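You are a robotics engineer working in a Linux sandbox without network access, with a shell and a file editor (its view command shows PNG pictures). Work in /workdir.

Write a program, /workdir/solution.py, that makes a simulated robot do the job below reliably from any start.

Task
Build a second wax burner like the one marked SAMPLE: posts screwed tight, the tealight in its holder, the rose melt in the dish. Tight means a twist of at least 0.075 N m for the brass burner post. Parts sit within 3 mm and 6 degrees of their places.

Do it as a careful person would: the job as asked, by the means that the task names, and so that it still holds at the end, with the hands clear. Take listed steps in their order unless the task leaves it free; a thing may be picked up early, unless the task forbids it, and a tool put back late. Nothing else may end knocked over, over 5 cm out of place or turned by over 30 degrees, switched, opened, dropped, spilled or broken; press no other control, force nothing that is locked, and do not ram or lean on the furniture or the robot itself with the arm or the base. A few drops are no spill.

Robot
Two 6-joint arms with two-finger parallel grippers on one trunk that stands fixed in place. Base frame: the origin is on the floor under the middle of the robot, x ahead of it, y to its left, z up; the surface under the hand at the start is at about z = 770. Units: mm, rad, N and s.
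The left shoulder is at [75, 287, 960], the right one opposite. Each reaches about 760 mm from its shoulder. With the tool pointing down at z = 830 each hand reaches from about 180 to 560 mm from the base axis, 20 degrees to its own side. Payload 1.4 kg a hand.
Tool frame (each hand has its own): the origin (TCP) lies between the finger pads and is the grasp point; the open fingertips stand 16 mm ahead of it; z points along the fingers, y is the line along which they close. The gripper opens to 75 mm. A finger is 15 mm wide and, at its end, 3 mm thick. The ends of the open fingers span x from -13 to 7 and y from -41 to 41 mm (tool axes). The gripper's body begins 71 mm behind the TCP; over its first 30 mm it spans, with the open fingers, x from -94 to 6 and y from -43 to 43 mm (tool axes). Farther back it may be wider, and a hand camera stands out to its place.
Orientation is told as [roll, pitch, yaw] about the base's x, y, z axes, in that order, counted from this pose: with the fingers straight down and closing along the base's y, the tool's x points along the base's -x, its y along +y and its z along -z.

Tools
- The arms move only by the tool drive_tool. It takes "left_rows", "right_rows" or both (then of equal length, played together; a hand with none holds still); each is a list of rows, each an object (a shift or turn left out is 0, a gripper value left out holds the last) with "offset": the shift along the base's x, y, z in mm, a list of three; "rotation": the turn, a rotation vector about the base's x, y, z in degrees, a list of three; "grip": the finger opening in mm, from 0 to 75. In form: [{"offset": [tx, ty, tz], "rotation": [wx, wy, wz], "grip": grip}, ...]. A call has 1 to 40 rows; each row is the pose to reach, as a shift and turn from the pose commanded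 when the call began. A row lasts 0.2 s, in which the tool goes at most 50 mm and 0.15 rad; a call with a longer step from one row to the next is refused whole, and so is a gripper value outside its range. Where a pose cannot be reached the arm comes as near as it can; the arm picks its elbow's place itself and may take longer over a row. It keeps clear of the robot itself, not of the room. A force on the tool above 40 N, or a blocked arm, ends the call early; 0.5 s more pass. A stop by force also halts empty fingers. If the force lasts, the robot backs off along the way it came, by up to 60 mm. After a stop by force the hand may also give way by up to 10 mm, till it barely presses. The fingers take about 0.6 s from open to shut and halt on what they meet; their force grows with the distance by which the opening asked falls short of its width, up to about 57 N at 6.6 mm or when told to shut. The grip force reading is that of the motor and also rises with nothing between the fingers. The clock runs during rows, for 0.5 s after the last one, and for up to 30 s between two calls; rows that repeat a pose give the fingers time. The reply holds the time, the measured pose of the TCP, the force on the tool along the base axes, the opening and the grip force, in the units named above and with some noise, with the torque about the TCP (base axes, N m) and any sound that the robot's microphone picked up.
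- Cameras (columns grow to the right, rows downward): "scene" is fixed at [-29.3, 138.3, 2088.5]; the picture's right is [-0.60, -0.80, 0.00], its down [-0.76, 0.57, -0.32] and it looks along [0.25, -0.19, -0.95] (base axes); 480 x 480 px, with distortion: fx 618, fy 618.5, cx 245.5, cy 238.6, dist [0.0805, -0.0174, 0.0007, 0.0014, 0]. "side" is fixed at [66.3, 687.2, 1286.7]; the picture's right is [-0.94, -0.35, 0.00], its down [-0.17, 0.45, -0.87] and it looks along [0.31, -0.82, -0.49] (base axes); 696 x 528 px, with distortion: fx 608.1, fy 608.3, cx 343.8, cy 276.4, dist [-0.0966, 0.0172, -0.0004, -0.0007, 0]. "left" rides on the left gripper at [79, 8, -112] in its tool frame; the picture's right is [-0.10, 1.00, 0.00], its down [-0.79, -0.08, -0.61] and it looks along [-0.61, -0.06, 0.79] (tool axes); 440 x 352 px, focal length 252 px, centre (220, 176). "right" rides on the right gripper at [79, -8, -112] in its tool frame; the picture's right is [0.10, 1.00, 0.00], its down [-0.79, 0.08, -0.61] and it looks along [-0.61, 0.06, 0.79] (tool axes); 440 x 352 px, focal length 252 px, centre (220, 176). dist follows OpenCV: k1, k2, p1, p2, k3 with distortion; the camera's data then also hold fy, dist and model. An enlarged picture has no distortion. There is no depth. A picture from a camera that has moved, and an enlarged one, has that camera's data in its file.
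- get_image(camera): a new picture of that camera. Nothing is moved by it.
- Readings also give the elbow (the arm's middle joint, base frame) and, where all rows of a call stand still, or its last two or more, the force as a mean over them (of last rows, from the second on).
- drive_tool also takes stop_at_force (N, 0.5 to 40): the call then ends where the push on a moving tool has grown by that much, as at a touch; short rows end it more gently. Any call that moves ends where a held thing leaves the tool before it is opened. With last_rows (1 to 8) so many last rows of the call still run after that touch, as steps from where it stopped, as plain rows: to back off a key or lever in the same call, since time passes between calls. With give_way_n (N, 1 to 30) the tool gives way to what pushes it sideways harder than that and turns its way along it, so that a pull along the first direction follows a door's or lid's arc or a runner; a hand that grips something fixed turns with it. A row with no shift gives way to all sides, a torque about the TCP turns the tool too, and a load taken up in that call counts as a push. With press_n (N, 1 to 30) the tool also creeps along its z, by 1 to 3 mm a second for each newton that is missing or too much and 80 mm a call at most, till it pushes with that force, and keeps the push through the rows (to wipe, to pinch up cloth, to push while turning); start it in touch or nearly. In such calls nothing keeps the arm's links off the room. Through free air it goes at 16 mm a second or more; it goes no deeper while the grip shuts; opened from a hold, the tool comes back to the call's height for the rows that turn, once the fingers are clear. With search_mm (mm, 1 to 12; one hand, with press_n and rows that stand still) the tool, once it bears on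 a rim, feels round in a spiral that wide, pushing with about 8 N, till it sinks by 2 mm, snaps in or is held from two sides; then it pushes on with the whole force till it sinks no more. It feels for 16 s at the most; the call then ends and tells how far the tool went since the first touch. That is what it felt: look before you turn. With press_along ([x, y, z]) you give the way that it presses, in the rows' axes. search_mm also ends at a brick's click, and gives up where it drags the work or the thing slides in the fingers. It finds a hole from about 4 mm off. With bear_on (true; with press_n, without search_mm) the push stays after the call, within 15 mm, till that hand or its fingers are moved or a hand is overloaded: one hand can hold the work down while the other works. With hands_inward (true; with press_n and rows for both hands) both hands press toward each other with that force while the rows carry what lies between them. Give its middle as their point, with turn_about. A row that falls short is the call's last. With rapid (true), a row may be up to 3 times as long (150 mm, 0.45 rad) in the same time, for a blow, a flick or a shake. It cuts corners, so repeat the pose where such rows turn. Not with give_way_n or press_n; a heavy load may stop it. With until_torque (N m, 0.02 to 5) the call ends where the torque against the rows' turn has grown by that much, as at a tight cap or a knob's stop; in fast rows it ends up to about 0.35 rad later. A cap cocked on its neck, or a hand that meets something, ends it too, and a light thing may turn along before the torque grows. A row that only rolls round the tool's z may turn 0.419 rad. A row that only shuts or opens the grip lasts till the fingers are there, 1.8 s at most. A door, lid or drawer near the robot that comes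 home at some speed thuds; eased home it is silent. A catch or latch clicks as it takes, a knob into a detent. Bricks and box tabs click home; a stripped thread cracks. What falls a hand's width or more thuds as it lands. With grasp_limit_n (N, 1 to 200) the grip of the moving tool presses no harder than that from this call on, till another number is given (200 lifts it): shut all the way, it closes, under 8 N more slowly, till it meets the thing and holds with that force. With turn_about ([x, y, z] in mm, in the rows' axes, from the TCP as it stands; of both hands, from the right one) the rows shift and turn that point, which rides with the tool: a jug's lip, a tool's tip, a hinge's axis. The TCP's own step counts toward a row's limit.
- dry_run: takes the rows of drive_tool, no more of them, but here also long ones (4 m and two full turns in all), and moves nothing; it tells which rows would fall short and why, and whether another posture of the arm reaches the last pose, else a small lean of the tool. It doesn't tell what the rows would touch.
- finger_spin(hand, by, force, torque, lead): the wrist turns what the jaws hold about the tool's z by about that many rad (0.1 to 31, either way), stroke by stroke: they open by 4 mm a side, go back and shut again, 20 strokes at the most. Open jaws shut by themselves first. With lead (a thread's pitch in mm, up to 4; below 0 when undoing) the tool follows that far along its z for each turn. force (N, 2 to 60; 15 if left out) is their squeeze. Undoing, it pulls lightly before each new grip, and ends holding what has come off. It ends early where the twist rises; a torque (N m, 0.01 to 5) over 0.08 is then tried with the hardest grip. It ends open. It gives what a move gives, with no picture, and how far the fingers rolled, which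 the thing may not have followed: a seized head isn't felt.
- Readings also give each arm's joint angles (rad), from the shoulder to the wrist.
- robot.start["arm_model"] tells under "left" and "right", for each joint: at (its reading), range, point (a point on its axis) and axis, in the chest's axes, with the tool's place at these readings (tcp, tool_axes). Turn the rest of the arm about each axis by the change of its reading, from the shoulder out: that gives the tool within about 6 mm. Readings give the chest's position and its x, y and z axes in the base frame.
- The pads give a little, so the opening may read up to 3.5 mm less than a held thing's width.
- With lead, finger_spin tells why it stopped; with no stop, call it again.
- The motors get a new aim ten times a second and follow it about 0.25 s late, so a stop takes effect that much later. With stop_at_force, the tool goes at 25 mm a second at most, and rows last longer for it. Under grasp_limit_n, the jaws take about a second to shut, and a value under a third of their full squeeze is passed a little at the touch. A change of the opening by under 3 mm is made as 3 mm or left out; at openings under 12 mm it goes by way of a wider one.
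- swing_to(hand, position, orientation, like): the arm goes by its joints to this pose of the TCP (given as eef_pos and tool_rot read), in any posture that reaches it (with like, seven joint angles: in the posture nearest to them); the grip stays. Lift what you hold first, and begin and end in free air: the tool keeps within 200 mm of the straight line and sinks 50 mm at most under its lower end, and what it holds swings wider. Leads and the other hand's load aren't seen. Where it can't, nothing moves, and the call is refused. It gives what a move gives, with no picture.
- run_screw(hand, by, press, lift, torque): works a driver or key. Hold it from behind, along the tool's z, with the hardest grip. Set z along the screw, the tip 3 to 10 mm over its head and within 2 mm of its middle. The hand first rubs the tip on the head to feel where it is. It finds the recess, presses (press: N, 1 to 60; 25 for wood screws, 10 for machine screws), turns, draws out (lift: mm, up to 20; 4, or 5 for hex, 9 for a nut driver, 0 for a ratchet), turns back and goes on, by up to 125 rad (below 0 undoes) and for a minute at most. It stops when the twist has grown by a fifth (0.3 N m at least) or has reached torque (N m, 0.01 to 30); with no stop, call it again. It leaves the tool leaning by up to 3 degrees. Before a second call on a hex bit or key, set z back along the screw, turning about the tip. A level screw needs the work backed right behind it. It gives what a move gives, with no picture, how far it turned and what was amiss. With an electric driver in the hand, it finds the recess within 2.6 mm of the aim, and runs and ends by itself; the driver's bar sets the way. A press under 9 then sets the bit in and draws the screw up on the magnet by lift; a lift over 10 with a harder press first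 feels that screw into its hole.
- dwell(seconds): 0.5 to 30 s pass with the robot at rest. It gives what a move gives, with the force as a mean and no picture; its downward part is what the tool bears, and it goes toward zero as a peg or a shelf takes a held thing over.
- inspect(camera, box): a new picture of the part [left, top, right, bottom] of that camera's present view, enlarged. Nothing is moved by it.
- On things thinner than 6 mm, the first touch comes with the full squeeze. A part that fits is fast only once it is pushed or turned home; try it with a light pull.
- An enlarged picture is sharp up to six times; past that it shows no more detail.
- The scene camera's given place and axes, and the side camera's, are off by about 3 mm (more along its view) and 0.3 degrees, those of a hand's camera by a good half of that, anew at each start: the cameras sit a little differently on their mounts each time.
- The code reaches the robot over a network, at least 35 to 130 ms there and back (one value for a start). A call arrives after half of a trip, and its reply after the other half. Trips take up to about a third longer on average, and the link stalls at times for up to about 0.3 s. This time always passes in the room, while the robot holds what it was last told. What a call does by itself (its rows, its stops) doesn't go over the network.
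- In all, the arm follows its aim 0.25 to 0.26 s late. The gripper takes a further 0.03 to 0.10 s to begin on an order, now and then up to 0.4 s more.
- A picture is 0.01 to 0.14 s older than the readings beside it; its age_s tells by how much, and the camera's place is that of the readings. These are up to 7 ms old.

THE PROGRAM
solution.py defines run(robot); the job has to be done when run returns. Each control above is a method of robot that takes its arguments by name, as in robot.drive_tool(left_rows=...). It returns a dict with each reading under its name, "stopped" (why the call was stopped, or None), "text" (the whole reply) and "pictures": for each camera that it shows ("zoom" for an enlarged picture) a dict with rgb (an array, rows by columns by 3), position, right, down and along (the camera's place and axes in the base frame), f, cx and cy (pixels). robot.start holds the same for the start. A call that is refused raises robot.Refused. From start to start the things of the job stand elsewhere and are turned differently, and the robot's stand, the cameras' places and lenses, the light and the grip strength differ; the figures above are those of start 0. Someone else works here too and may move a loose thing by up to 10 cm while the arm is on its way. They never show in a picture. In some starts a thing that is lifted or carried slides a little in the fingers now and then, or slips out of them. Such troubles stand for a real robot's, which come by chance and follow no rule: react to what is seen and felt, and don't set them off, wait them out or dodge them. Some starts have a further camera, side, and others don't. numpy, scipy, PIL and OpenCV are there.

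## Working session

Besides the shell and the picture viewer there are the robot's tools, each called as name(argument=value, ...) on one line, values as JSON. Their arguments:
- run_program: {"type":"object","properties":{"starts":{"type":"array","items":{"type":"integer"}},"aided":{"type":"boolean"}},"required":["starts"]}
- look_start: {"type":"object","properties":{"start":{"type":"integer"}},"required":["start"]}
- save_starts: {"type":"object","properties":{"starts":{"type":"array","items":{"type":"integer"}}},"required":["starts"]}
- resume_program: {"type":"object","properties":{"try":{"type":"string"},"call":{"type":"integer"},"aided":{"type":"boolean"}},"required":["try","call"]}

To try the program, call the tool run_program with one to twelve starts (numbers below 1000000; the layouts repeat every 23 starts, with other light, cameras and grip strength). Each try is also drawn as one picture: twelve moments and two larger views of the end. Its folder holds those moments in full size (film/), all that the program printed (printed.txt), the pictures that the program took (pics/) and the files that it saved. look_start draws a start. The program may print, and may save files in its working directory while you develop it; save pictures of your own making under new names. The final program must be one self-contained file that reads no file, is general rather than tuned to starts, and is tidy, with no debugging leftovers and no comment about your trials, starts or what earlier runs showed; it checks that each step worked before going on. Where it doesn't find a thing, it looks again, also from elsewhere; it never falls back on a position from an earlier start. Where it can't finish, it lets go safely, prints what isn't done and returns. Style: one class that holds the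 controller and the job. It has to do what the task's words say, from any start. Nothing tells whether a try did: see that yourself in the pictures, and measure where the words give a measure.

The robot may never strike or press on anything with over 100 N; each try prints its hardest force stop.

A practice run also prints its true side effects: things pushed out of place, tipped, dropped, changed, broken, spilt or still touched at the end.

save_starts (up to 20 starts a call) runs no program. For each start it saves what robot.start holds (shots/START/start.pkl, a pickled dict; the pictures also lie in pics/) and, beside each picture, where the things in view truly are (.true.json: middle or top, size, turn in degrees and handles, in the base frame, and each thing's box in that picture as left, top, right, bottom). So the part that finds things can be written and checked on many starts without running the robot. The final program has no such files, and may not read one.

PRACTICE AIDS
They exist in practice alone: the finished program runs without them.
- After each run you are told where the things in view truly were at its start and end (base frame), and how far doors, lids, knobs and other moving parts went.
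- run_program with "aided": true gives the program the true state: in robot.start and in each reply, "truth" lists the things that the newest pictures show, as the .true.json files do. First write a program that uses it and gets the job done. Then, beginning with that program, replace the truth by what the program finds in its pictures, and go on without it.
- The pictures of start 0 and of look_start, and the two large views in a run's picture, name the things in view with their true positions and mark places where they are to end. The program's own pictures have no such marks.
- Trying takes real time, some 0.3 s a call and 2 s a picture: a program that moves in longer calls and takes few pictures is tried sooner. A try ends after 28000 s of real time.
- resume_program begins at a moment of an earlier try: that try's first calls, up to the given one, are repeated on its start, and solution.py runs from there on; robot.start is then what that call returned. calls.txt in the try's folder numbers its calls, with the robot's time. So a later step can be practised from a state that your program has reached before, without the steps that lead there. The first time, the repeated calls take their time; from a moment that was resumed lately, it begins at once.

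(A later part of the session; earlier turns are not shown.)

```bash
cd /workdir/src; cat f_job.py
```

```text
    # ------------------------------------------------------------ handling

    def stance_on(self, frame, turn, hold):
        return self.stances_at(frame, [turn], hold[None])[0, 0]

    def sight(self, arm, part):
        """Measures a part that is about to be taken, after the thing that it stands in."""
        guide = part.carrier or part
        view = self.keep_sight(arm, guide)
        if guide.kind == 'block':
            seen = fit(view, SHAPES[part.kind], part.pose, (1.5, 1.5, 0.5, 0.5, 0.5, 0.01), self.covers(view, part), 3)
            if seen.match > 0.5:
                part.pose, part.local = seen.pose, inverse(guide.pose) @ seen.pose
        return view

    def reach(self, part, planner, opening, shares=(0.4, 0)):
        """Brings open fingers round a part by a plan, which is made anew if the part has been moved; gives the plan.

        The hand looks before each leg of the approach; shares: how much of the approach is left after each.
        """
        def grasp():
            return self.stance_on(self.resting(part), plan.turn, plan.hold)

        for _ in range(4):
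            plan = planner()
            if plan is None:
                self.lost += [part] * self.is_askew(part)
                raise Trouble(f'no hand can take hold of the {part.name} as needed')
            planned = grasp()
            self.travel(plan.arm, shifted(planned, plan.way), opening)
            for share in shares:
                self.sight(plan.arm, part)
                if np.linalg.norm(grasp() - planned) > 8:
                    self.go(plan.arm, [shifted(planned, plan.way)], step=12)
                    break
                self.settle(plan.arm, shifted(grasp(), share * plan.way), 0.8 + share)
            else:
                return plan
        raise Trouble(f'the {part.name} does not stay in its place')

    def clasp(self, arm, kind):
        handling = HANDLING[kind]
        self.set_grip(arm, 0, handling.force)
        if not -4.5 < arm.opening - handling.width < 3.5:
            self.set_grip(arm, handling.opening)
            raise Trouble(f'the fingers did not close on the {kind}')

    def pick(self, part, seat):
        plan = self.reach(part, lambda: self.plan_transfer(part, seat), HANDLING[part.kind].opening)
        arm = plan.arm
        self.clasp(arm, part.kind)
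        arm.load, arm.hold = part, plan.hold @ upright(0, 0, 0, -plan.turn if part.kind == 'ring' else 0)
        arm.hold[:3:2, 3] = carry(inverse(self.tool(arm)), self.resting(part)[:3, 3])[::2]
        arm.origin = [] if part.carrier or self.is_askew(part) else [Record(carrier=None, local=self.resting(part))]
        part.pose = part.carrier = None
        start = self.stance(arm)
        for rise in np.linspace(0, LIFT.get(part.kind, 16) + 2, 4)[1:]:
            self.go(arm, [shifted(start, (0, 0, rise))], step=4)
        self.measure_hold(arm, fresh=True)
        return arm

    def measure_hold(self, arm, fresh=False):
        """Looks how a part lies in the fingers: freshly taken it may lie a little off, later it may have slid down or swung."""
        part, model = arm.load, SHAPES[arm.load.kind]
        view = self.close_up(arm, part, self.tool(arm) @ arm.hold, 32 if part.kind == 'post' else 14)
        covers, doubt = self.covers(view, part), 1.3 if fresh else 0.3
        spread = {'ring': (2, 2, 2, 2, 2, 2), 'rose': (doubt, 0.7, 1.3, 0.3, 1, 0.01),
                  'post': (1, 0.7, 2, 0.5, 2, 0.01)}.get(part.kind, (doubt, 0.7, 1.3, 0.5, 2.5, 0.01))

        def judged(guess, bonus):
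            seen = fit(view, model, guess, spread, covers, 2.5)
            return seen.match * (0.45 + 0.55 * painted(view, model, seen.pose, covers)) + bonus, seen.pose

        def slid(swing):
            guess = view.tool @ pose(turn=(0, np.radians(swing), 0)) @ arm.hold
            tip = SHAPES['post foot'] if part.kind == 'post' else model
            play = np.clip(model.height - carry(inverse(arm.hold), FINGERTIPS)[:, 2].min() - 1, 0, 28)
            return judged(slide(view, tip, guess, box([0], [0], np.arange(-play, 5, 0.5)), covers), -abs(swing) / 100)

        results = [judged(view.tool @ arm.hold, 0.05 if fresh or part.kind == 'rose' else -0.03), slid(0)]
        if max(score for score, _ in results) < 0.58:
            results += [slid(swing) for swing in (-5, 5, -10, 10, -16, 16)]
        score, frame = max(results, key=lambda pair: pair[0])
        if score < 0.3:
            raise Trouble(f'the {part.name} does not show in the fingers')
        arm.hold = inverse(view.tool) @ frame

    def put(self, arm, seat):
        """Lowers the part in a hand into a seat, lets go, and lifts the hand clear."""
        part, turn, top = arm.load, self.turn_to_put(arm, seat), self.stages(arm.load.kind, seat)[0]
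        if turn is None:
            raise Trouble(f'the {part.name} cannot be put down as it is held')

        def above(height):
            return shifted(self.stance_on(self.place_of(seat), turn, righted(arm.hold)), (0, 0, height))

        self.travel(arm, above(top))
        try:
            self.descend(arm, seat, above)
        except Trouble:
            if not seat.carrier:
                self.let_go(arm)
            raise
        drop = self.drop_height(part.kind, arm.hold, seat)
        if not seat.carrier:
            self.go(arm, [above(drop - 1)], step=1, in_touch=True)
        self.set_grip(arm, HANDLING[part.kind].width + RELEASE)
        arm.load = None
        self.attach(part, seat)
        self.settle(arm, above(drop + 4), 1.2, 2, 3)
        self.go(arm, [above(top)], step=8)

    def descend(self, arm, seat, above):
        """Takes a part down into a seat, looking at both on the way; above gives the stance for a height over the seat."""
        part, stages = arm.load, self.stages(arm.load.kind, seat)
        for height in stages:
            planned = above(height)
            self.settle(arm, planned, 1.2)
            if seat.carrier:
                self.keep_sight(arm, self.guide_of(seat))
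            self.measure_hold(arm)
            if np.linalg.norm((above(height) - planned)[:3]) > 14:
                raise Trouble(f'the place for the {part.name} has shifted')
            self.settle(arm, above(height), 0.8)
        close_fit = seat.carrier and HANDLING[part.kind].sway
        if not (self.lower if not close_fit else self.thread_on if part.kind == 'post' else self.press_in)(arm, seat, above):
            if seat.carrier:
                self.go(arm, [above(stages[0])], step=5)
            raise Trouble(f'the {part.name} does not go into its place')

    def let_go(self, arm):
        """Lowers a part whose hold is in doubt till it bears on something, and leaves it there to be looked for."""
        part, start = arm.load, self.stance(arm)
        depth = carry(self.tool(arm), finger_points(arm.opening))[:, 2].min() - TABLE - 3
        for height in np.arange(0, -depth, -4.0) if self.is_gripping(arm) else ():
            if self.move(arm, [shifted(start, (0, 0, height))], step=2) or self.stance(arm)[2] > start[2] + height + 5:
                break
        self.set_grip(arm, HANDLING[part.kind].width + RELEASE)
        part.pose, arm.load = levelled(self.tool(arm) @ arm.hold, TABLE), None
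        self.lost.append(part)

    def is_gripping(self, arm):
        return self.readings[arm.name + '_opening'] > HANDLING[arm.load.kind].width - 6

    def lower(self, arm, seat, above):
        """Takes a part down the last bit, till it all but touches; tells whether it gets there."""
        drop = self.drop_height(arm.load.kind, arm.hold, seat)
        for height, tries in ((7, 3), (2, 7 if seat.carrier else 3)):
            miss = self.settle(arm, above(drop + height), 0.7, tries, 2)
        return miss[2] < 2.5 and not (seat.carrier and np.linalg.norm(miss[:2]) > 1.6)

    def press_in(self, arm, seat, above):
        """Presses a part into a close fit, circling a little; tells whether it has gone in.

        Pressing pushes the hand a little away from its shoulder. A part that is seen to ride on the rim is lifted,
        and its miss corrects the next try.
        """
        part, circling = arm.load, HANDLING[arm.load.kind].sway
        correction = -1.3 * unit(np.degrees(self.read_angles(arm, self.read_pose(arm))[0]))
        short = max(0, self.drop_height(part.kind, arm.hold, seat) - 1)
        for _ in range(8):
            self.settle(arm, shifted(above(circling[0] + 2), correction), 0.8, 4, 3)
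            self.go(arm, [shifted(above(0), correction + shift) for shift in sway(*circling)], in_touch=True)
            view = self.keep_sight(arm, self.guide_of(seat))
            spread = (2, 2, 2, 2, 2, 2 if part.kind == 'ring' else 0.01)
            foot = fit(view, SHAPES[part.kind], view.tool @ arm.hold, spread, self.covers(view, part), 3).pose[:3, 3]
            goal = self.place_of(seat)[:3, 3] + [0, 0, short]
            miss, ray = sighted_miss(view.camera[:3, 3], foot, goal)
            if np.linalg.norm(miss) < 2.2 and np.linalg.norm(foot - goal) < 3:
                return True
            miss = (miss + ray * max(3, (foot - goal)[2])) * [1, 1, 0]
            correction -= 0.7 * miss * min(1, 3 / np.linalg.norm(miss))
        return False

    def find_stud(self, arm, seat, reach):
        """Measures the base by the stud under a held post; gives the view, the stud's top, and whether it showed."""
        view = self.snap(arm, self.place_of(seat)[:3, 3] + [0, 0, 6], 32)
        model, covers = SHAPES['stud'], self.covers(view, self.base)
        base = fit(view, self.looks_of(self.base), self.base.pose, (2, 2, 0.3, 0.1, 0.1, 0.01), covers, 4).pose
        stud, shifts = base @ upright(*seat.local[:2, 3], 0), grid(reach, reach, 0.4)
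        guess = pose(shifts[np.argmax(edge_scores(view, model, stud, shifts, 0.25, covers))]) @ stud
        seen = fit(view, model, guess, (0.7, 0.7, 0.01, 0.01, 0.01, 0.01), covers, 1.2)
        if seen.match > 0.65:
            stud, ways = seen.pose, (seat.local[:2, 3], carry(inverse(base), seen.pose[:3, 3]))
            base = base @ pose(turn=(0, 0, np.diff([np.arctan2(way[1], way[0]) for way in ways])[0]))
        self.note(self.base, base)
        return view, carry(stud, (0, 0, STUD_TOP)), seen.match > 0.65

    def thread_on(self, arm, seat, above):
        """Lowers a post onto a stud, circling a little as it presses; tells whether it has sunk onto it.

        A post that has sunk looks nearer to the camera than the stud; any other miss corrects the next try.
        """
        if not self.find_stud(arm, seat, 5)[2]:
            return False
        self.settle(arm, above(13), 1.0)
        shifts, correction = [(0, 0, 13), (0, 0, 13), *sway(*HANDLING['post'].sway)], np.zeros(3)
        for _ in range(6):
            self.go(arm, [shifted(above(0), correction + shift) for shift in shifts], in_touch=True)
            view, top, _ = self.find_stud(arm, seat, 0)
            foot = fit(view, SHAPES['post'], view.tool @ arm.hold, (1, 1, 3, 1, 2, 0.01), reach=3).pose[:3, 3]
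            miss, ray = sighted_miss(view.camera[:3, 3], foot, top)
            sunk = miss[:2] @ ray[:2] / (ray[:2] @ ray[:2])
            aside = np.linalg.norm((miss - sunk * ray)[:2])
            if 3.6 < sunk < 8 and aside < 1.2 and foot[2] < top[2] - 2.5:
                return True
            if aside > 0.8 or not 0.5 < sunk < 3.6:
                correction -= 0.7 * miss * min(1, 4 / np.linalg.norm(miss))
        return False

    @staticmethod
    def guide_of(seat):
        """The part by which a seat is measured."""
        return seat.carrier.carrier if seat.carrier.kind == 'holder' else seat.carrier

    def bring(self, part, seat):
        """Takes a part to a seat, by way of spots on the counter where no single hold does well; gives the arm that put it.

        A part that is still held after a setback goes on as it is; after the next one it is taken anew.
        """
        for arm in self.arms:
            if arm.load is part and len(self.setbacks) % 2 and self.turn_to_put(arm, seat) is not None:
                break
            self.set_down(arm)
        else:
            for other in self.parts.values():
                if other is not part and self.is_hemmed_in(other):
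                    self.set_aside(other, [upright(self.counter[0, 0] + 100, other.pose[1, 3])])
            for _ in range(2):
                plan = self.plan_transfer(part, seat)
                if plan and (plan.merit > FAIR or part.kind == 'post'):
                    break
                if not self.set_aside(part, [part.pose, self.place_of(seat)], seat, plan.merit + 6 if plan else -np.inf):
                    break
            arm = self.pick(part, seat)
        self.put(arm, seat)
        return arm

    def set_aside(self, part, near, onward=None, least=-np.inf):
        """Moves a part to a free spot on the counter; tells whether there is one."""
        seat = self.plan_stop(part, near, onward, least)
        if seat:
            self.put(self.pick(part, seat), seat)
        return bool(seat)

    def set_down(self, arm):
        """Puts what a hand holds, if anything, on the bare counter."""
        if arm.load:
            near = [self.tool(arm)]
            for seat in self.free_seats(arm.load, near) + (arm.origin or self.free_seats(arm.load, near, True)):
                if self.turn_to_put(arm, seat) is not None:
                    return self.put(arm, seat)
            self.let_go(arm)
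            raise Trouble(f'there is no free spot for the {self.lost[-1].name}')

    def nudge(self, part, seat):
        """Slides a part to the middle of a wide seat by closing the fingers on it there; gives the arm."""
        off, opening = (part.pose - self.place_of(seat))[:3, 3], HANDLING[part.kind].width + RELEASE
        self.attach(part, seat)
        plan = self.reach(part, lambda: self.plan_nudge(part, off, opening), opening, (0.45, 0.2, 0.08, 0))
        self.set_grip(plan.arm, 0, HANDLING[part.kind].force)
        self.set_grip(plan.arm, opening)
        self.go(plan.arm, [shifted(self.stance(plan.arm), plan.way)], step=8)
        return plan.arm

    def attach(self, part, seat):
        part.carrier, part.local = seat.carrier, seat.local
        self.note(part, self.place_of(seat))

    def is_near(self, part, seat):
        """Whether a part that counts as loose has been seen in or next to a seat."""
        if part.pose is None or part.carrier:
            return False
        middles = [carry(frame, (0, 0, SHAPES[part.kind].height / 2)) for frame in (part.pose, self.place_of(seat))]
        return np.linalg.norm(middles[0] - middles[1]) < 7 and lean_of(part.pose) < (30 if part.kind == 'rose' else 8)

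    def measure_seat(self, arm, part):
        """Looks how a part sits on its carrier; gives its pose in the frame of its seat, or None if it is not there."""
        view = self.keep_sight(arm, self.guide_of(part))
        model, starts = SHAPES['rose head' if part.kind == 'rose' else part.kind], [part.pose]
        spread = {'ring': (1.5, 1.5, 1.5, 2, 2, 2), 'post': (0.3, 0.3, 3, 1, 1, 0.01),
                  'rose': (2, 2, 0.3, 1, 1, 0.01)}.get(part.kind, (1.5, 1.5, 0.6, 2, 2, 0.01))
        if part.kind != 'post':
            view = self.close_up(arm, part, part.pose, 10)
        if part.kind not in ('post', 'rose'):
            starts += [part.pose @ pose((0, 0, model.radius / 12), 0.08 * unit(way)) for way in range(0, 360, 60)]
        seen = max((fit(view, model, start, spread, self.covers(view, part), 3) for start in starts),
                   key=lambda one: one.match - lean_of(inverse(part.pose) @ one.pose) / 100)
        return inverse(part.pose) @ seen.pose if seen.match > 0.45 else None

    def sits(self, part, seat, arm=None):
        """Looks whether a part sits in a seat, with the hand that has put it there, if any; if not, it counts as loose."""
        before, middle = part.pose, np.array([0, 0, SHAPES[part.kind].height / 2])
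        self.attach(part, seat)
        if arm is None or part.kind == 'rose':
            arm = self.visit(seat.carrier, arm, 0 if part.kind == 'rose' else 20)
        off = self.measure_seat(arm, part)
        allowed = {'rose': (7, 7, 5), 'tealight': (3.5, 3.5, 4)}.get(part.kind, (2.6, 2.6, 2.2))
        if off is None or np.linalg.norm((carry(off, middle) - middle) / allowed) > 1 or lean_of(off) > 3.5:
            part.carrier, part.pose = None, before
            return False
        self.attach(part, Record(carrier=seat.carrier, local=levelled(seat.local @ off, seat.local[2, 3])))
        return True

    # ------------------------------------------------------------ the steps of the job

    def draw_base_forward(self):
        """Pulls the base by a stud to a spot clear of the shelf, after taking things out of its way."""
        for arm in self.arms:
            self.set_down(arm)
        for _ in range(8):
            self.work = self.choose_work_spot()
            blockers = [part for part in self.blockers(self.work[:3, 3]) if part.kind not in FOOTPRINTS]
            if blockers:
                if not any(self.set_aside(part, [part.pose]) for part in sorted(blockers, key=lambda part: -SHAPES[part.kind].radius)):
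                    raise Trouble(f'there is no free spot for the {blockers[0].name}')
            elif gap(self.work, self.base.pose) > 12:
                self.drag()
            else:
                return

    def drag(self):
        origin = self.base.pose
        plan = self.reach(self.base, lambda: self.plan_drag((self.work - self.base.pose)[:3, 3] * [1, 1, 0]), HANDLING['stud'].opening)
        arm, shift = plan.arm, (self.work - self.base.pose)[:3, 3] * [1, 1, 0]
        if gap(origin, self.base.pose) < 8:
            self.clasp(arm, 'stud')
            start, origin = self.stance(arm), self.base.pose
            try:
                for share in np.linspace(0, 1, int(np.linalg.norm(shift) / 40) + 2)[1:]:
                    self.go(arm, [shifted(start, share * shift)], step=5)
                self.settle(arm, shifted(start, shift), 4, 2, 5)
            finally:
                self.note(self.base, pose((self.stance(arm) - start)[:3] * [1, 1, 0]) @ origin)
                self.set_grip(arm, HANDLING['stud'].opening)
        self.go(arm, [shifted(self.stance(arm), (0, 0, 30))], step=8)
        self.keep_sight(arm, self.base)

    def install(self, part):
        """Puts a part in its place, unless it is there, and checks that it sits."""
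        carrier, height = SEATS[part.kind]
        carrier = self.parts[carrier]
        middle = -carrier.local[:2, 3] @ carrier.local[:2, :2] / 2 if part.kind == 'rose' else (0, 0)
        seat, part.carrier = Record(carrier=carrier, local=upright(*middle, height)), None
        arm = None if self.is_near(part, seat) and self.sits(part, seat) else self.bring(part, seat)
        for allowed in (1.3, 1.3, 1.8, 2.5):
            if arm and not self.sits(part, seat, arm):
                self.lost.append(part)
                raise Trouble(f'the {part.name} does not sit right')
            if part.kind != 'rose' or gap(part.pose, self.place_of(seat)) < allowed:
                return
            arm = self.nudge(part, seat)
        raise Trouble(f'the {part.name} does not stay in the middle')

    def mount_post(self, stud):
        """Stands a post on a stud, unless one is there, and screws it tight."""
        seat = Record(carrier=self.base, local=upright(*stud, SEATS['post'][1] + THREAD))
        posts = [part for part in self.parts.values() if part.kind == 'post' and not part.done]
        post = next((post for post in posts if post.carrier is not self.parts['block']), None)
        if post is None:
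            plans = [(self.plan_transfer(post, seat), post) for post in posts]
            post = max(plans, key=lambda pair: pair[0].merit if pair[0] else -np.inf)[1]
        if self.is_near(post, seat):
            self.attach(post, seat)
        if post.carrier is not self.base:
            self.bring(post, seat)
        self.screw(post, stud)
        post.done = True

    def measure_thread(self, arm, post, stud):
        """How far a post still stands above the base."""
        off = self.measure_seat(arm, post)
        if off is None:
            self.lost.append(post)
            raise Trouble(f'{post.name} does not stand on its stud')
        left = post.local[2, 3] + off[2, 3] - SEATS['post'][1]
        post.local = upright(*stud, SEATS['post'][1] + np.clip(left, 0, THREAD + 2))
        self.note(self.base, self.base.pose)
        return left

    def screw(self, post, stud):
        """Turns a post down until it is tight.

        It is tight when the twist stops two strokes running, or when the heavy base turns along with it.
        Both take well over the twist asked for.
        """
        opening = HANDLING['post'].opening
        plan = self.reach(post, lambda: self.plan_strokes(post), opening)
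        arm, heading, stops = plan.arm, yaw_of(post.pose) + plan.turn, 0

        def arc(start, end):
            turns = np.linspace(-start, -end, int(abs(end - start) / 10) + 2)
            return self.stances_at(upright(*post.pose[:3, 3], heading), turns, plan.hold[None])[0]

        def stroke(watched):
            """One clockwise stroke; tells whether the twist has stopped it, and how far the base went along."""
            marks, before = np.linspace(0, plan.stroke, int(plan.stroke / 50) + 2 if watched else 2), yaw_of(self.base.pose)
            for start, end in zip(marks, marks[1:]):
                stopped = self.move(arm, arc(start, end)[1:], turn=8, in_touch=True, until_torque=TIGHT)
                if stopped and 'torque' not in stopped:
                    raise Trouble(f'the {arm.name} arm was stopped: {stopped}')
                guesses = [post.pose @ upright(0, 0, 0, -turn) @ inverse(post.local) for turn in range(0, 41, 8)]
                shown = (watched or stopped) and self.locate(arm, self.base, guesses, (4, 4, 3, 1.5, 1.5, 2))
                along = wrap(before - yaw_of(self.base.pose))
                if stopped or not shown or along > 14:
                    break
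            return bool(stopped), along

        for _ in range(int(360 * (THREAD / PITCH + 3) / plan.stroke)):
            left = self.measure_thread(arm, post, stud)
            self.settle(arm, arc(0, 0)[0], 0.9)
            self.clasp(arm, 'post')
            try:
                stopped, along = stroke(left < 0.5 or stops)
            finally:
                self.set_grip(arm, opening)
            stops = stops + 1 if stopped else 0
            if stops == 2 or along > (5 if stopped else 14):
                self.go(arm, [shifted(self.stance(arm), (0, 0, 30))], step=8)
                if self.measure_thread(arm, post, stud) > 1.3:
                    raise Trouble(f'{post.name} is tight before it is down')
                post.local = upright(*stud, SEATS['post'][1])
                return
            self.go(arm, arc(wrap(arc(0, 0)[0, 3] - self.stance(arm)[3]), 0), turn=8)
        raise Trouble(f'{post.name} does not get tight')

    def retire(self, arm):
        self.set_down(arm)
        self.park(arm)

    # ------------------------------------------------------------ the whole job

    def persist(self, step, *arguments):
        """Does a step; after trouble it takes stock and tries again in another way."""
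        self.setbacks = []
        for remaining in range(5, -1, -1):
            try:
                self.take_stock()
                return step(*arguments)
            except (Trouble, self.robot.Refused):
                if not remaining:
                    raise
                if self.busy:
                    self.setbacks.append((self.busy, self.stance(self.busy)))

    def take_stock(self):
        """Notes what has left the fingers, and looks for all that is lost."""
        for arm in self.arms:
            arm.opening = self.readings[arm.name + '_opening']
            if arm.load and not self.is_gripping(arm):
                self.let_go(arm)
        while self.lost:
            part = self.lost[0]
            last, part.carrier = part.pose, None
            try:
                self.search([part], last[:2, 3], fallen=part.kind in SEATS)
            finally:
                self.note(part, last if part.pose is None else part.pose)
            self.lost.pop(0)

    def build(self):
        steps = [('measuring the arms', self.learn_arms), ('finding the parts', self.find_things),
                 ('making room for the work', self.draw_base_forward),
                 ('measuring the arms at the work', self.calibrate, 8, (4, 4, 4, 1, 1, 2)),
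                 ('the holder', self.install, self.parts['holder']),
                 *[(f'post {number}', self.mount_post, stud) for number, stud in enumerate(STUDS, 1)],
                 *[(f'the {name}', self.install, self.parts[name]) for name in ('tealight', 'ring', 'dish', 'rose')]]
        try:
            while steps:
                self.persist(*steps[0][1:])
                steps.pop(0)
            print('The wax burner is built.')
        except Exception as trouble:
            print(f'Stopped: {trouble}. Not done:', ', '.join(step[0] for step in steps))
        self.lost = []
        for arm in self.arms:
            try:
                self.persist(self.retire, arm)
            except Exception as trouble:
                print(f'The {arm.name} hand is not clear: {trouble}.')


def run(robot):
    BurnerBuilder(robot).build()
```

```bash
cd /workdir/src; cat c_motion.py
```

```text
class BurnerBuilder:
    """The controller and the job."""

    def __init__(self, robot):
        self.robot = robot
        self.readings = dict(robot.start)
        self.parts = {name: Record(name=name, kind=name.split()[0], pose=None, carrier=None, local=None, done=False)
                      for name in ('sample', 'base', 'block', 'post 1', 'post 2', 'post 3', 'dish', 'holder', 'tealight',
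                                   'rose', 'ring')}
        for number, hole in enumerate(BLOCK_HOLES, 1):
            post = self.parts[f'post {number}']
            post.carrier, post.local = self.parts['block'], hole
        self.base = self.parts['base']
        self.counter = np.array([[255, -520], [865, 520.0]])
        self.sightings, self.spots, self.lost, self.setbacks = [], [], [], []
        self.work = self.busy = None
        self.furniture = {'anything far': prism(upright(1020, 0), 2000, half=(500, 2000))}
        self.arms = []
        for name, side in SIDES.items():
            arm = Record(name=name, side=side, errors=np.zeros(11), opening=75.0, load=None, hold=None, origin=[], woods=[])
            arm.sent = self.read_pose(arm)
            arm.mount = inverse(arm.sent) @ self.camera_of(robot.start['pictures'][name])
            arm.eye = arm.mount
            self.arms.append(arm)

    # ------------------------------------------------------------ readings and motion

    @staticmethod
    def camera_of(picture):
        left, _, right = np.linalg.svd(np.array([picture['right'], picture['down'], picture['along']]).T)
        return pose(picture['position'], left @ right)

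    def read_pose(self, arm):
        turn = Rotation.from_euler('xyz', self.readings[arm.name + '_tool_rot']).as_matrix()
        return pose(self.readings[arm.name + '_eef_pos'], turn @ DOWN)

    @staticmethod
    def read_angles(arm, read):
        angles = solve_arm(arm.side, read[None])[0][0]
        if np.isnan(angles).any():
            raise Trouble(f'the {arm.name} arm is at the end of its reach')
        return angles

    def true_pose(self, arm, read):
        """Where the tool is when it reads so."""
        return true_tool(arm.side, self.read_angles(arm, read), arm.errors)

    def pose_to_send(self, arm, true):
        angles = self.read_angles(arm, inverse(stand(arm.side, arm.errors)) @ true) - arm.errors[:6]
        return tool_at(arm.side, angles - sag(angles - sag(angles)))

    def tool(self, arm):
        return self.true_pose(arm, self.read_pose(arm))

    def stance(self, arm):
        return stance_of(self.tool(arm))

    def drive(self, arm, rows, **options):
        self.busy = arm
        reply = self.robot.drive_tool(**{arm.name + '_rows': rows}, **options)
        self.readings.update(reply)
        return reply['stopped']

    def move(self, arm, stances, step=30.0, turn=6.5, in_touch=False, **options):
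        """Goes through these stances; returns why it was stopped, or None.

        In free air the rows start from the measured pose, which takes out the arm's lag.
        In touch they go on from the last aim, so that the pressure stays known.
        """
        if not in_touch:
            arm.sent = self.read_pose(arm)
        path = between([stance_of(self.true_pose(arm, arm.sent)), *stances], step, turn)
        aims = [self.pose_to_send(arm, frame) for frame in frames(path)]
        for first in range(0, len(aims), 40):
            rows = [{'offset': (aim[:3, 3] - arm.sent[:3, 3]).tolist(),
                     'rotation': Rotation.from_matrix(aim[:3, :3] @ arm.sent[:3, :3].T).as_rotvec(degrees=True).tolist()}
                    for aim in aims[first:first + 40]]
            stopped = self.drive(arm, rows, **options)
            arm.sent, reached = aims[first + len(rows) - 1], self.read_pose(arm)
            if 'out of reach' in self.readings['text'] and (len(aims) > first + 40 or np.linalg.norm((arm.sent - reached)[:3, 3]) > 25):
                stopped = stopped or 'a pose is out of reach'
            if stopped:
                arm.sent = reached
                return stopped
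        return None

    def go(self, arm, stances, **options):
        stopped = self.move(arm, stances, **options)
        if stopped:
            raise Trouble(f'the {arm.name} arm was stopped: {stopped}')

    def settle(self, arm, goal, within=0.5, tries=12, step=8.0):
        """Goes to a nearby stance and corrects until the readings agree with it; gives what the tool or its load is off."""
        point, strain = arm.hold[:3, 3] if arm.load else np.zeros(3), np.zeros(3)
        for _ in range(tries):
            way = np.linalg.norm((goal - self.stance(arm))[:3])
            self.go(arm, [goal], step=min(step, way / 3.5 + 0.01), turn=3)
            miss = carry(self.tool(arm), point) - carry(frames(goal), point)
            if np.linalg.norm(miss * [1, 1, 0.5]) < within and np.linalg.norm((self.stance(arm) - goal)[3:]) < 2 * within:
                break
            strain += miss
            if np.linalg.norm(strain) > 24:
                raise Trouble(f'the {arm.name} hand is held up by something')
        return miss

    def set_grip(self, arm, opening, force=200):
        self.drive(arm, [{'grip': opening}], grasp_limit_n=force)
        arm.opening = self.readings[arm.name + '_opening']

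    # ------------------------------------------------------------ keeping clear

    def obstacles(self, skip=()):
        known = {part.name: self.bulk(part) for part in self.parts.values() if part.pose is not None}
        if len(known) + sum(bool(arm.load) for arm in self.arms) < len(self.parts):
            known['anything unseen'] = [prism(upright(0, 0), TABLE + 130, half=(2000, 2000))]
        known.update({name: [one] for name, one in self.furniture.items()})
        return [one for name, prisms in known.items() if name not in skip for one in prisms]

    @staticmethod
    def bulk(part):
        """The obstacles that stand for a part."""
        model, frame, foot = SHAPES[part.kind], part.pose, part.pose[2, 3]
        if part.kind in FOOTPRINTS:
            return [prism(frame, foot + model.height, half=FOOTPRINTS[part.kind])]
        if lean_of(frame) > 5:
            axis = carry(frame, np.linspace((0, 0, 0), (0, 0, model.height), 2 + int(model.height / model.radius / 2)))
            return [prism(pose(point), point[2] + model.radius * np.hypot(*frame[:2, 2]), model.radius) for point in axis]
        if part.kind == 'base':
            return [prism(frame, foot + 19.5, 64)] + [prism(frame @ upright(x, y), foot + STUD_TOP, 3) for x, y in STUDS]
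        if part.kind == 'post':
            return [prism(frame, foot + 85, 7.5), prism(frame, foot + model.height, 3)]
        return [prism(frame, foot + model.height, model.radius)]

    def clearance(self, arm, stances, opening, skip=(), load=None):
        """How far the arm, and a load given as (kind, pose in the tool), stay from all things; below 0: not possible."""
        stances = np.asarray(stances, float)
        tools = frames(stances.reshape(-1, 6))
        shoulder = stand(arm.side, arm.errors)
        angles, links = solve_arm(arm.side, inverse(shoulder) @ tools)
        links[..., :3] = carry(shoulder, links[..., :3])
        read = angles - arm.errors[:6]
        play = 150 * np.c_[read - JOINT_LOW, JOINT_HIGH - read, angles[:, 2] - JOINT_LOW[2]].min(1)
        able = play > -15
        balls = hand_balls(opening)
        size = len(balls)
        if load:
            model = SHAPES[load[0]]
            skin = [model.radius * unit(angle) + [0, 0, z] for angle in range(0, 360, int(np.clip(700 / model.radius, 10, 90)))
                    for z in np.linspace(0, model.height, 2 + int(model.height) // 30)]
            balls = np.vstack([balls, np.c_[carry(load[1], skin), np.zeros(len(skin))]])
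        tools = tools[able]
        hand = np.tile(balls, (len(tools), 1, 1))
        hand[..., :3] = balls[:, :3] @ tools[:, :3, :3].transpose(0, 2, 1) + tools[:, None, :3, 3]
        result = np.full(len(able), -99.0)
        result[able] = np.min([play[able], distances(np.concatenate([hand, links[able]], 1), self.obstacles(skip)),
                               2.5 * from_trunk(arm.side, np.concatenate([hand[:, :size], links[able, :5]], 1)),
                               10 * ((hand[:, :size, 2] - balls[:size, 3]).min(1) - TABLE)], 0)
        return result.reshape(stances.shape[:-1])

    def route(self, arm, start, goal, opening, load=None):
        """The shortest way between two stances, by way of at most two raised or drawn-back ones; None if there is none."""
        def room(stances):
            return self.clearance(arm, stances, opening, (), load)

        def length(one, other):
            way = other - one
            return np.linalg.norm(way * [1, 1, 1.5, 1, 1, 1]) + np.linalg.norm(way[:2]) * max(0, TABLE + 75 - min(one[2], other[2])) / 40

        def stations(end):
            inward = np.array([60, 300 * arm.side, end[2]]) - end[:3]
            ways = [unit(180), -unit(end[3]), inward / np.linalg.norm(inward)]
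            spots = np.unique([shifted(end, way * back + [0, 0, rise]) for way in ways for back in (0, 50, 110, 180, 250)
                               for rise in (0, 12, 35, 70, 115, 160)], axis=0)
            homes = [[x, y * arm.side, 970, -25 * arm.side, *(end[4:] if load else (20, 0))] for x in (290, 350) for y in (30, 200)]
            spots = np.vstack([spots, homes])
            return spots[room(spots) >= need - 0.01]

        def roomy(stances, margin):
            """Which stances keep a margin; near the ends a smaller one will do."""
            ramps = ends - 1 + 0.2 * np.linalg.norm(stances[:, None] - [start, goal], axis=2)
            return room(stances) >= ramps.min(1).clip(None, margin)

        def is_free(one, other):
            key = (*one, *other)
            if key not in known:
                known[key] = roomy(between([one, other], 9, 4), margin).all()
            return known[key]

        ends = room([start, goal])
        if ends[1] < 0:
            return None
        if load and np.linalg.norm((goal - start)[:2]) > 60:
            way = self.low_way(start, goal, load, lambda stances: roomy(stances, 19))
            if way is not None and roomy(between([start, *way], 9, 4), 12).all():
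                return way
        for margin in (14, 5, 1.5):
            known, need = {}, min(margin, *ends)
            pairs = sorted(product(stations(start), stations(goal)),
                           key=lambda pair: length(start, pair[0]) + length(*pair) + length(pair[1], goal))
            for one, other in pairs:
                if is_free(start, one) and is_free(other, goal) and is_free(one, other):
                    return [one, other, goal]
        return None

    def low_way(self, start, goal, load, roomy):
        """A way that keeps a load low and over the bare counter as far as it can, where a fall does it the least harm."""
        way, spacing = goal - start, 22.0
        low, high = np.minimum(way[:3], 0) / spacing - [5, 5, 0], np.maximum(way[:3], 0) / spacing + [5, 5, 4]
        shifts = spacing * box(*map(np.arange, low.round(), high.round() + 1))
        near, far = np.linalg.norm(shifts, axis=1), np.linalg.norm(shifts - way[:3], axis=1)
        stances = start + np.c_[shifts, np.outer(near / (near + far), way[3:])]
        feet = (frames(stances) @ load[1])[:, :3, 3]
        shadows = np.c_[feet[:, :2], np.tile([TABLE, SHAPES[load[0]].radius + 10], (len(feet), 1))][:, None]
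        over = distances(shadows, self.obstacles(self.furniture)) < 0
        costs = 1 + (feet[:, 2] - TABLE) / 40 + 5 * over + 8 * (feet[:, 0] < self.counter[0, 0] + 50)
        numbers = cheapest_way(shifts, np.where(roomy(stances), costs, np.inf), np.argmin(near), np.argmin(far), spacing)
        if numbers is None:
            return None
        path = np.array([start, *stances[numbers[1:-1]], goal])
        return [*(path[:-2] + 2 * path[1:-1] + path[2:]) / 4, goal]

    def travel(self, arm, goal, opening=None):
        """Takes a hand to a stance by a free way, with the other one out of the way."""
        for other in self.arms:
            if other is not arm:
                self.park(other)
        if opening and opening < arm.opening - 3:
            self.set_grip(arm, opening)
        self.follow(arm, goal)
        if opening and opening > arm.opening + 3:
            self.set_grip(arm, opening)

    def follow(self, arm, goal):
        load = arm.load and (arm.load.kind, arm.hold)
        way = self.route(arm, self.stance(arm), goal, arm.opening, load)
        if way is None:
            raise Trouble(f'the {arm.name} arm has no free way')
        self.go(arm, way, step=30 if not arm.load else 12 if arm.load.kind == 'post' else 18)

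    def withdraw(self, arm):
        """Lifts a hand above all that may stand on the counter."""
        stance = self.stance(arm)
        if stance[2] < 950:
            goals = np.array([[stance[0] - back, stance[1], 975, *stance[3:]] for back in range(0, 251, 50)]
                             + [[320, stance[1], 975, 0, 20, 0], [320, 200 * arm.side, 975, 0, 20, 0]])
            self.follow(arm, goals[np.argmax(self.clearance(arm, goals, arm.opening) > 15)])

    def park(self, arm):
        rest = np.array([270, 400 * arm.side, 980, 0, 15, 0.0])
        if np.linalg.norm(self.stance(arm) - rest) > 50:
            self.follow(arm, rest)

    # ------------------------------------------------------------ looking

    def snap(self, arm, point=None, radius=0.0):
        """A view from a hand's camera: the whole picture, or one enlarged round a point."""
        if point is None:
            picture = self.robot.get_image(camera=arm.name)['pictures'][arm.name]
        else:
            whole = self.robot.start['pictures'][arm.name]
            size = np.array(whole['rgb'].shape[1::-1])
            local = carry(inverse(self.tool(arm) @ arm.eye), point)
            depth = max(local[2], 30)
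            half = size * np.clip(radius * whole['f'] / depth * np.linalg.norm(local) / depth / size[1], 1 / 10, 1 / 2)
            middle = np.clip([whole['cx'], whole['cy']] + whole['f'] * local[:2] / depth, half, size - half)
            box = np.r_[middle - half, middle + half].round().astype(int).tolist()
            picture = self.robot.inspect(camera=arm.name, box=box)['pictures']['zoom']
        read = self.camera_of(picture) @ inverse(arm.mount)
        tool = self.true_pose(arm, read)
        view = make_view(picture, tool @ arm.eye, tool, arm.opening)
        if len(arm.woods) < 15:
            arm.woods.append(wood_tone(view, arm.woods))
        view.arm, view.read, view.tool, view.wood = arm, read, tool, np.median(arm.woods, 0)
        return view

    @staticmethod
    def aimed(arm, point, distance, heading, tilt, bank=0.0):
        """The stance from which a hand's camera sees a point at that distance, clear of the fingers."""
        stance = np.array([0, 0, 0, heading, tilt, bank], float)
        sight = arm.eye[:3, 3] + distance * np.array([-np.sin(0.33), 0, np.cos(0.33)])
        return shifted(stance, point - carry(frames(stance), sight))

    def viewpoint(self, part, arm=None, tilt=20, unlike=None):
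        """An arm that can, by preference the given one, and its stance for a near look at a part, across a given ray if any."""
        model = self.looks_of(part)
        point, ideal = carry(part.pose, (0, 0, model.height / 2)), 170 + model.radius
        choices = np.array(list(product(ideal + np.array([0, 50, 110, 180, 260]), range(-120, 121, 15), range(0, 41, 10))))
        best = Record(cost=np.inf, arm=None, stance=None)
        for one in self.arms:
            stances = np.array([self.aimed(one, point, *choice) for choice in choices])
            room = self.clearance(one, stances, 75, (), one.load and (one.load.kind, one.hold))
            costs = (choices[:, 0] + 4 * np.abs(choices[:, 2] - tilt) - 20 * self.merit(one, stances, room.clip(None, 22) - 15)
                     + 120 * (one is not arm) + 1000 * bool(one.load) + 1000 * (stances[:, 0] < 220))
            if unlike is not None:
                eyes = (frames(stances) @ one.eye)[:, :3, 3]
                costs += 900 * ((point - eyes) @ unlike / np.linalg.norm(point - eyes, axis=1)).clip(0.65)
                for spot in carry(part.pose, np.linspace((0, 0, 0), (0, 0, model.height), 7)[1:-1]):
                    costs += 50 * hidden(eyes, spot, self.things_besides(part))
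            if costs.min() < best.cost:
                best = Record(cost=costs.min(), arm=one, stance=stances[np.argmin(costs)])
        return best.arm, best.stance

    def varied_views(self, arm, point, count):
        """Stances that see a point with the joints set as differently as possible, in a short round."""
        stances = np.array([self.aimed(arm, point, *choice) for choice in product(
            (170, 210, 260, 320, 380), range(-120, 121, 15), range(-15, 50, 10), (-20, 0, 20))])
        sight = point - (frames(stances) @ arm.eye)[:, :3, 3]
        slanted = np.hypot(sight[:, 0], sight[:, 1]) > -0.3 * sight[:, 2]
        stances = stances[(self.clearance(arm, stances, 75) > 22) & (stances[:, 0] > 230) & slanted]
        angles = solve_arm(arm.side, frames(stances))[0] * [2, 1.5, 1, 1, 1, 0.7]
        chosen = [np.argmin(np.linalg.norm(angles - np.median(angles, 0), axis=1))]
        while len(chosen) < count:
            chosen.append(np.argmax(np.linalg.norm(angles[:, None] - angles[chosen], axis=2).min(1)))
        tour = [chosen.pop(0)]
        while chosen:
            tour.append(chosen.pop(np.argmin(np.linalg.norm(stances[chosen] - stances[tour[-1]], axis=1))))
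        return stances[tour]
```

```bash
cd /workdir/src; cat e_planning.py; tail -12 ../runs/052_start1154/calls.txt | cut -c1-400
```

```text
    # ------------------------------------------------------------ planning

    @staticmethod
    def hold_of(kind, tilt, height, side=0, toppled=False):
        """A part's pose in the tool's frame when the hand takes it upright at heading 0."""
        tool = frames([0, 0, 0, 0, tilt, 0])
        if kind == 'post':
            pinch = (-2, 0, 13) if toppled else (0, 0, 2)
        else:
            pinch = (0, 0, 9) if toppled else (min(4, 0.15 * tilt), 0, 15)
        tool[:3, 3] = [0, 43.7 * side, height] - tool[:3, :3] @ pinch
        return inverse(tool)

    def holds(self, kind, far=False, toppled=False):
        """The ways to hold a part, and a small cost for each."""
        heights, tilts = HANDLING[kind].heights, HANDLING[kind].tilts
        tilts = LYING_TILTS if toppled else tilts + tuple(tilt for tilt in FAR_TILTS * far if not 0 <= tilt <= max(tilts))
        choices = list(product(tilts, heights, (1, -1) if kind == 'ring' else (0,)))
        return (np.array([self.hold_of(kind, *choice, toppled) for choice in choices]),
                np.array([0.6 * tilts.index(tilt) + heights.index(height) for tilt, height, _ in choices]))

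    @staticmethod
    def stances_at(frame, turns, holds):
        """The hand's stances at a part's pose, for each hold and each turn about the part's axis."""
        tools = frame @ np.array([upright(0, 0, 0, turn) for turn in turns]) @ np.linalg.inv(holds)[:, None]
        return np.array([[stance_of(tool) for tool in row] for row in tools])

    def least_room(self, arm, stances, shifts, opening, skip, slack=0):
        """For each stance the least clearance over some shifts of it, counted up to ROOMY."""
        room = np.full(stances.shape[:-1], ROOMY)
        for shift in shifts:
            able = room >= CRAMPED
            if able.any():
                moved = stances + np.concatenate([np.broadcast_to(shift, (*room.shape, 3)), np.zeros((*room.shape, 3))], -1)
                room[able] = np.minimum(room[able], self.clearance(arm, moved[able], opening, skip) + slack)
        return room

    def merit(self, arm, stances, room):
        """How good stances are: roomy, facing away from the shoulder, level, and unlike those that have led to trouble."""
        ahead = np.degrees(np.arctan2(stances[..., 1] - 300 * arm.side, stances[..., 0] - 60))
        merits = np.where(room >= CRAMPED, room - np.abs(wrap(stances[..., 3] - ahead)) / 40 - np.abs(stances[..., 5]) / 8, -np.inf)
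        for stance in [stance for one, stance in self.setbacks if one is arm]:
            merits = merits - 8 * np.exp(-np.sum(((stances - stance) / [80, 80, 150, 35, 15, 30]) ** 2, -1))
        return merits

    def outlook(self, arm, stances, point):
        """A merit for how much of the base the hand's camera shows, with no other post in the way of a point."""
        cameras = frames(stances) @ arm.eye
        local = (carry(self.base.pose, circle(64, 20)) - cameras[..., None, :3, 3]) @ cameras[..., :3, :3]
        merits = 10 * np.all(np.abs(local[..., :2]) < [0.85, 0.68] * local[..., 2:], -1).mean(-1)
        posts = [self.bulk(part)[0] for part in self.riders(self.base) if part.kind == 'post' and gap(part.pose, pose(point)) > 20]
        if posts:
            eyes = cameras[..., :3, 3].reshape(-1, 3)
            lines = np.concatenate([np.linspace(eyes, point + [0, 0, rise], 14, axis=1) for rise in (0, 40)], 1)
            merits += distances(np.dstack([lines, 0 * lines[..., 0]]), posts).clip(0, 14).reshape(merits.shape) - 14
        return merits - 10

    def names_under(self, thing):
        return [thing.carrier.name, *self.names_under(thing.carrier)] if thing.carrier else []

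    def approaches(self, arm, stances, opening, part):
        """For each grasping stance, the merit of the best way to it, and that way as the shift to its start."""
        skip = {'counter', part.name, *self.names_under(part)}
        there = self.least_room(arm, stances, [(0, 0, 0), (0, 0, LIFT.get(part.kind, 16))], opening, skip)
        able = there >= CRAMPED
        merits, ways = np.full(there.shape, -np.inf), np.zeros((*there.shape, 3))
        for cost, (back, rise) in enumerate(((0, 48), (0, 80), (35, 38), (60, 60), (60, 14), (105, 14))):
            way = [0, 0, rise] - back * unit(stances[able][:, 3])
            room = np.minimum(self.least_room(arm, stances[able], [way / 3, way * 2 / 3], opening, skip),
                              self.least_room(arm, stances[able], [way], opening, {'counter'}))
            merit = self.merit(arm, stances[able], np.minimum(room, there[able])) - 0.7 * cost
            ways[able] = np.where((merit > merits[able])[:, None], way, ways[able])
            merits[able] = np.maximum(merit, merits[able])
        return merits, ways

    def descents(self, arm, part, seat, turns, holds, slack=0):
        """For each hold and turn, the merit of the straight way down to where a part is let go."""
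        stances, skip = self.stances_at(self.place_of(seat), turns, holds), {'counter', part.name, *self.names_under(seat)}
        rises = np.linspace([self.drop_height(part.kind, hold, seat) for hold in holds], self.stages(part.kind, seat)[0], 5)
        room = self.least_room(arm, stances, rises[..., None, None] * [0, 0, 1], HANDLING[part.kind].width + RELEASE, skip, slack)
        merits = self.merit(arm, stances, room)
        if 'base' in skip and part.kind in ('post', 'tealight'):
            merits += self.outlook(arm, shifted(stances, (0, 0, 25)), self.place_of(seat)[:3, 3])
        return merits

    def turn_to_put(self, arm, seat):
        """The best turn at which to put a held part in a seat; None if it cannot be put there as it is held."""
        kind = arm.load.kind
        if seat.carrier and 180 - lean_of(arm.hold) > max(HANDLING[kind].tilts) + 6:
            return None
        turns = TURNS[::12] if kind == 'ring' and seat.carrier else np.arange(0, 360, 5)
        merits = self.descents(arm, arm.load, seat, turns, righted(arm.hold)[None], 2)[0]
        return turns[np.argmax(merits)] if np.isfinite(merits.max()) else None

    @staticmethod
    def drop_height(kind, hold, seat):
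        """How far above its seat a held part has to stay so that the fingertips touch nothing."""
        surround = HANDLING[kind].surround if seat.carrier else 0
        return max(0, surround + 1 - carry(inverse(hold), FINGERTIPS)[:, 2].min())

    @staticmethod
    def stages(kind, seat):
        return HANDLING[kind].stages if seat.carrier else (30, 8)

    @staticmethod
    def place_of(seat):
        """A seat is a pose on a carrier, or on the counter if it has none."""
        return seat.carrier.pose @ seat.local if seat.carrier else seat.local

    @staticmethod
    def best_grasp(arm, holds, merits, ways, **details):
        """The plan for the best of an arm's grasps, given the merit and the approach for each hold and turn."""
        hold, turn = np.unravel_index(np.argmax(merits), merits.shape)
        return Record(arm=arm, hold=holds[hold], turn=TURNS[turn], way=ways[hold, turn], merit=merits[hold, turn], **details)

    @staticmethod
    def best_plan(plans):
        return max((plan for plan in plans if np.isfinite(plan.merit)), key=lambda plan: plan.merit, default=None)

    def plan_transfer(self, part, seat, start=None):
        """The best arm, hold, turn and approach with which to take a part and put it in its seat; None if there is none."""
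        own, plans = part.pose, []
        start = self.resting(part) if start is None else start
        if lean_of(start) > 50 and seat.carrier:
            return None
        holds, costs = self.holds(part.kind, not seat.carrier, lean_of(start) > 50)
        costs += [20 * self.drop_height(part.kind, hold, part) for hold in holds]
        part.pose, picks = start, self.stances_at(start, TURNS, holds)
        for arm in self.arms:
            put = self.descents(arm, part, seat, TURNS, holds, 0 if seat.carrier else -5)
            if part.kind == 'ring' and seat.carrier:
                put = np.tile(put.reshape(len(holds), 3, -1).max(1), 3)
            else:
                put = put.max(1, keepdims=True)
            if np.isfinite(put.max()):
                pick, ways = self.approaches(arm, picks, HANDLING[part.kind].opening, part)
                plans.append(self.best_grasp(arm, holds, pick + put - costs[:, None], ways))
        part.pose = own
        return self.best_plan(plans)

    def plan_nudge(self, part, along, opening):
        """The best grasp from above round a part in its seat, with the fingers closing along a direction."""
        holds, costs = self.holds(part.kind)
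        stances, plans = self.stances_at(self.resting(part), TURNS, holds), []
        across = np.abs(unit(stances[..., 3]) @ along) / np.linalg.norm(along)
        for arm in self.arms:
            merits, ways = self.approaches(arm, stances, opening, part)
            merits = np.where(ways[..., 2] > 30, merits - 4 * costs[:, None] - 30 * across, -np.inf)
            plans.append(self.best_grasp(arm, holds, merits, ways))
        return self.best_plan(plans)

    def free_seats(self, part, near, toppled=False):
        """Seats on the bare counter, away from all things and from the base's way; roomy ones near some poses first."""
        model = SHAPES[part.kind]
        radius = max(model.radius, toppled * model.height / 2)
        low, high = self.counter[0] + radius + 15, self.counter[1] - [170, 120]
        spots = grid(*(high - low) / 2 - 10, 20) + [*(low + high) / 2, TABLE + 5]
        way = [prism(pose(place), TABLE + 100, 90) for place in np.linspace(self.base.pose[:3, 3], self.work[:3, 3], 9)]
        room = distances(np.c_[spots, np.full(len(spots), radius)][:, None], self.obstacles({'counter', part.name}) + way)
        room = np.minimum(room, spots[:, 0] - low[0] + 11)
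        costs = sum(np.sum((spots - frame[:3, 3]) ** 2, 1) for frame in near) + (10 * (45 - room).clip(0)) ** 2
        chosen = []
        for number in np.argsort(costs):
            if room[number] > 20 and all(np.linalg.norm(spots[number] - other) > 45 for other in chosen):
                chosen.append(spots[number])
        if toppled:
            places = [lying(x, y, TABLE + model.radius, yaw) @ pose((0, 0, -model.height / 2))
                      for x, y, _ in chosen[:8] for yaw in (90, -90, 45, -45)]
        else:
            places = [upright(x, y) for x, y, _ in chosen[:18]]
        return [Record(carrier=None, local=place) for place in places]

    def plan_stop(self, part, near, onward, least):
        """A seat on the counter to which a part can be taken, and on from there to another seat, if any, with a least merit.

        A toppled part that cannot be stood up as it lies is first laid down another way round.
        """
        def merit(*transfer):
            plan = self.plan_transfer(part, *transfer)
            return plan.merit if plan else -np.inf

        seats = self.free_seats(part, near)
        for wanted in (max(least, FAIR), least):
            for seat in seats:
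                if (onward is None or merit(onward, seat.local) > wanted) and merit(seat) > wanted:
                    return seat
        for seat in self.free_seats(part, near, True) if seats and lean_of(part.pose) > 50 else ():
            if merit(seat) > least and any(merit(other, seat.local) > least for other in seats[:3]):
                return seat
        return None

    def blockers(self, spot):
        """The things that are too near to a spot for working on the base there, or that lie on its way to it."""
        way = np.linspace(self.base.pose[:3, 3], spot, 12) + [0, 0, 5]
        balls = np.c_[way, np.r_[50, np.full(10, 70), 100]][None]
        return [part for part in self.parts.values() if part is not self.base and part.carrier is None
                and part.pose is not None and distances(balls, self.bulk(part))[0] < 0]

    def is_hemmed_in(self, part):
        """Whether a loose part will be hard to take once the burner stands at its full height."""
        if part.kind not in SEATS or part.carrier or gap(part.pose, self.base.pose) > 200:
            return False
        holds, costs = self.holds(part.kind, True)
        picks = self.stances_at(self.resting(part), TURNS, holds)
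        self.furniture['burner'] = prism(self.base.pose, TABLE + 129, 62)
        merits = [self.approaches(arm, picks, HANDLING[part.kind].opening, part)[0] - costs[:, None] for arm in self.arms]
        del self.furniture['burner']
        return np.max(merits) < 3

    def choose_work_spot(self):
        """A place for the base where a hand can go straight down between the posts, whichever way they stand."""
        spots = grid(80, 240, 20) + [self.counter[0, 0] + 160, 20, TABLE]
        spots = np.vstack([spots, [*self.base.pose[:2, 3], TABLE]])
        skip = set(self.parts) - {'sample'} | {'counter'}

        def room(arm, tilt, rises):
            stances = np.array([[[*spot, heading, tilt, 0] for heading in range(-180, 180, 20)] for spot in spots])
            return self.least_room(arm, stances, [(0, 0, rise) for rise in rises], 45, skip).clip(0)

        straight = np.max([room(arm, 3, (45, 100, 160)) for arm in self.arms], 0).reshape(-1, 3, 6).max(1).min(1)
        slanted = np.min([room(arm, 25, (40, 110, 190)).max(1) for arm in self.arms], 0)
        apart = np.linalg.norm(spots[:, None] - spots, axis=2)
        nearby = np.exp(-(apart / 30) ** 2)
        costs = (10 * (ROOMY - straight) + nearby @ (ROOMY - straight) * 20 / nearby.sum(1) + 3 * (ROOMY - slanted)
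                 + 0.15 * apart[-1] + 15 * (apart[-1] > 0))
        for number, spot in enumerate(spots):
            costs[number] += sum(400 if part.kind in FOOTPRINTS else 25 for part in self.blockers(spot))
            costs[number] += sum(max(0, 150 - gap(pose(spot), post.pose)) for post in self.riders(self.parts['block']))
        return upright(*spots[np.argmin(costs), :2])

    def plan_drag(self, shift):
        """The best grasp of a stud by which to pull the base along a shift."""
        (holds, costs), plans = self.holds('stud'), []
        for arm, (x, y) in product(self.arms, STUDS):
            local = upright(x, y, SEATS['post'][1])
            stances = self.stances_at(self.base.pose @ local, TURNS, holds)
            merits, ways = self.approaches(arm, stances, HANDLING['stud'].opening, self.base)
            room = self.least_room(arm, stances, [shift / 3, shift * 2 / 3, shift, shift + [0, 0, 30]], 20, {'counter', 'base'})
            leading = self.base.pose[:2, :2] @ (x, y) @ shift[:2] / np.linalg.norm(shift) / 46
            merits += self.merit(arm, stances, room) - costs[:, None] + 20 * leading
            plan = self.best_grasp(arm, holds, merits, ways)
            plan.hold, plan.turn = plan.hold @ inverse(local @ upright(0, 0, 0, plan.turn)), 0
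            plans.append(plan)
        return self.best_plan(plans)

    def plan_strokes(self, post):
        """The arm, hold and approach that allow the longest clockwise stroke round a post."""
        holds = np.array([self.hold_of('post', tilt, 74) for tilt in (12, 22, 2, 32, 42)])
        stances, plans = self.stances_at(self.resting(post), TURNS, holds), []
        for arm in self.arms:
            starts, ways = self.approaches(arm, stances, HANDLING['post'].opening, post)
            room = self.least_room(arm, stances, [(0, 0, 0), (0, 0, 30)], HANDLING['post'].opening, {post.name, 'base'})
            starts += self.outlook(arm, stances, post.pose[:3, 3])
            for steps in range(4, 15):
                swept = np.array([np.roll(self.merit(arm, stances, room), step, 1) for step in range(steps + 1)])
                merits = starts / 2 + swept.min(0) + 0.9 * steps - np.arange(len(holds))[:, None]
                plans.append(self.best_grasp(arm, holds, merits, ways, stroke=10 * steps))
        return self.best_plan(plans)
555 1165.2 s inspect
556 1166.7 s drive_tool
557 1168.1 s drive_tool
558 1168.2 s inspect
559 1170.0 s drive_tool
560 1171.4 s drive_tool
561 1178.4 s drive_tool
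562 1178.5 s inspect
563 1179.7 s drive_tool
564 1181.1 s drive_tool
565 1182.5 s drive_tool
566 1183.9 s drive_tool
```

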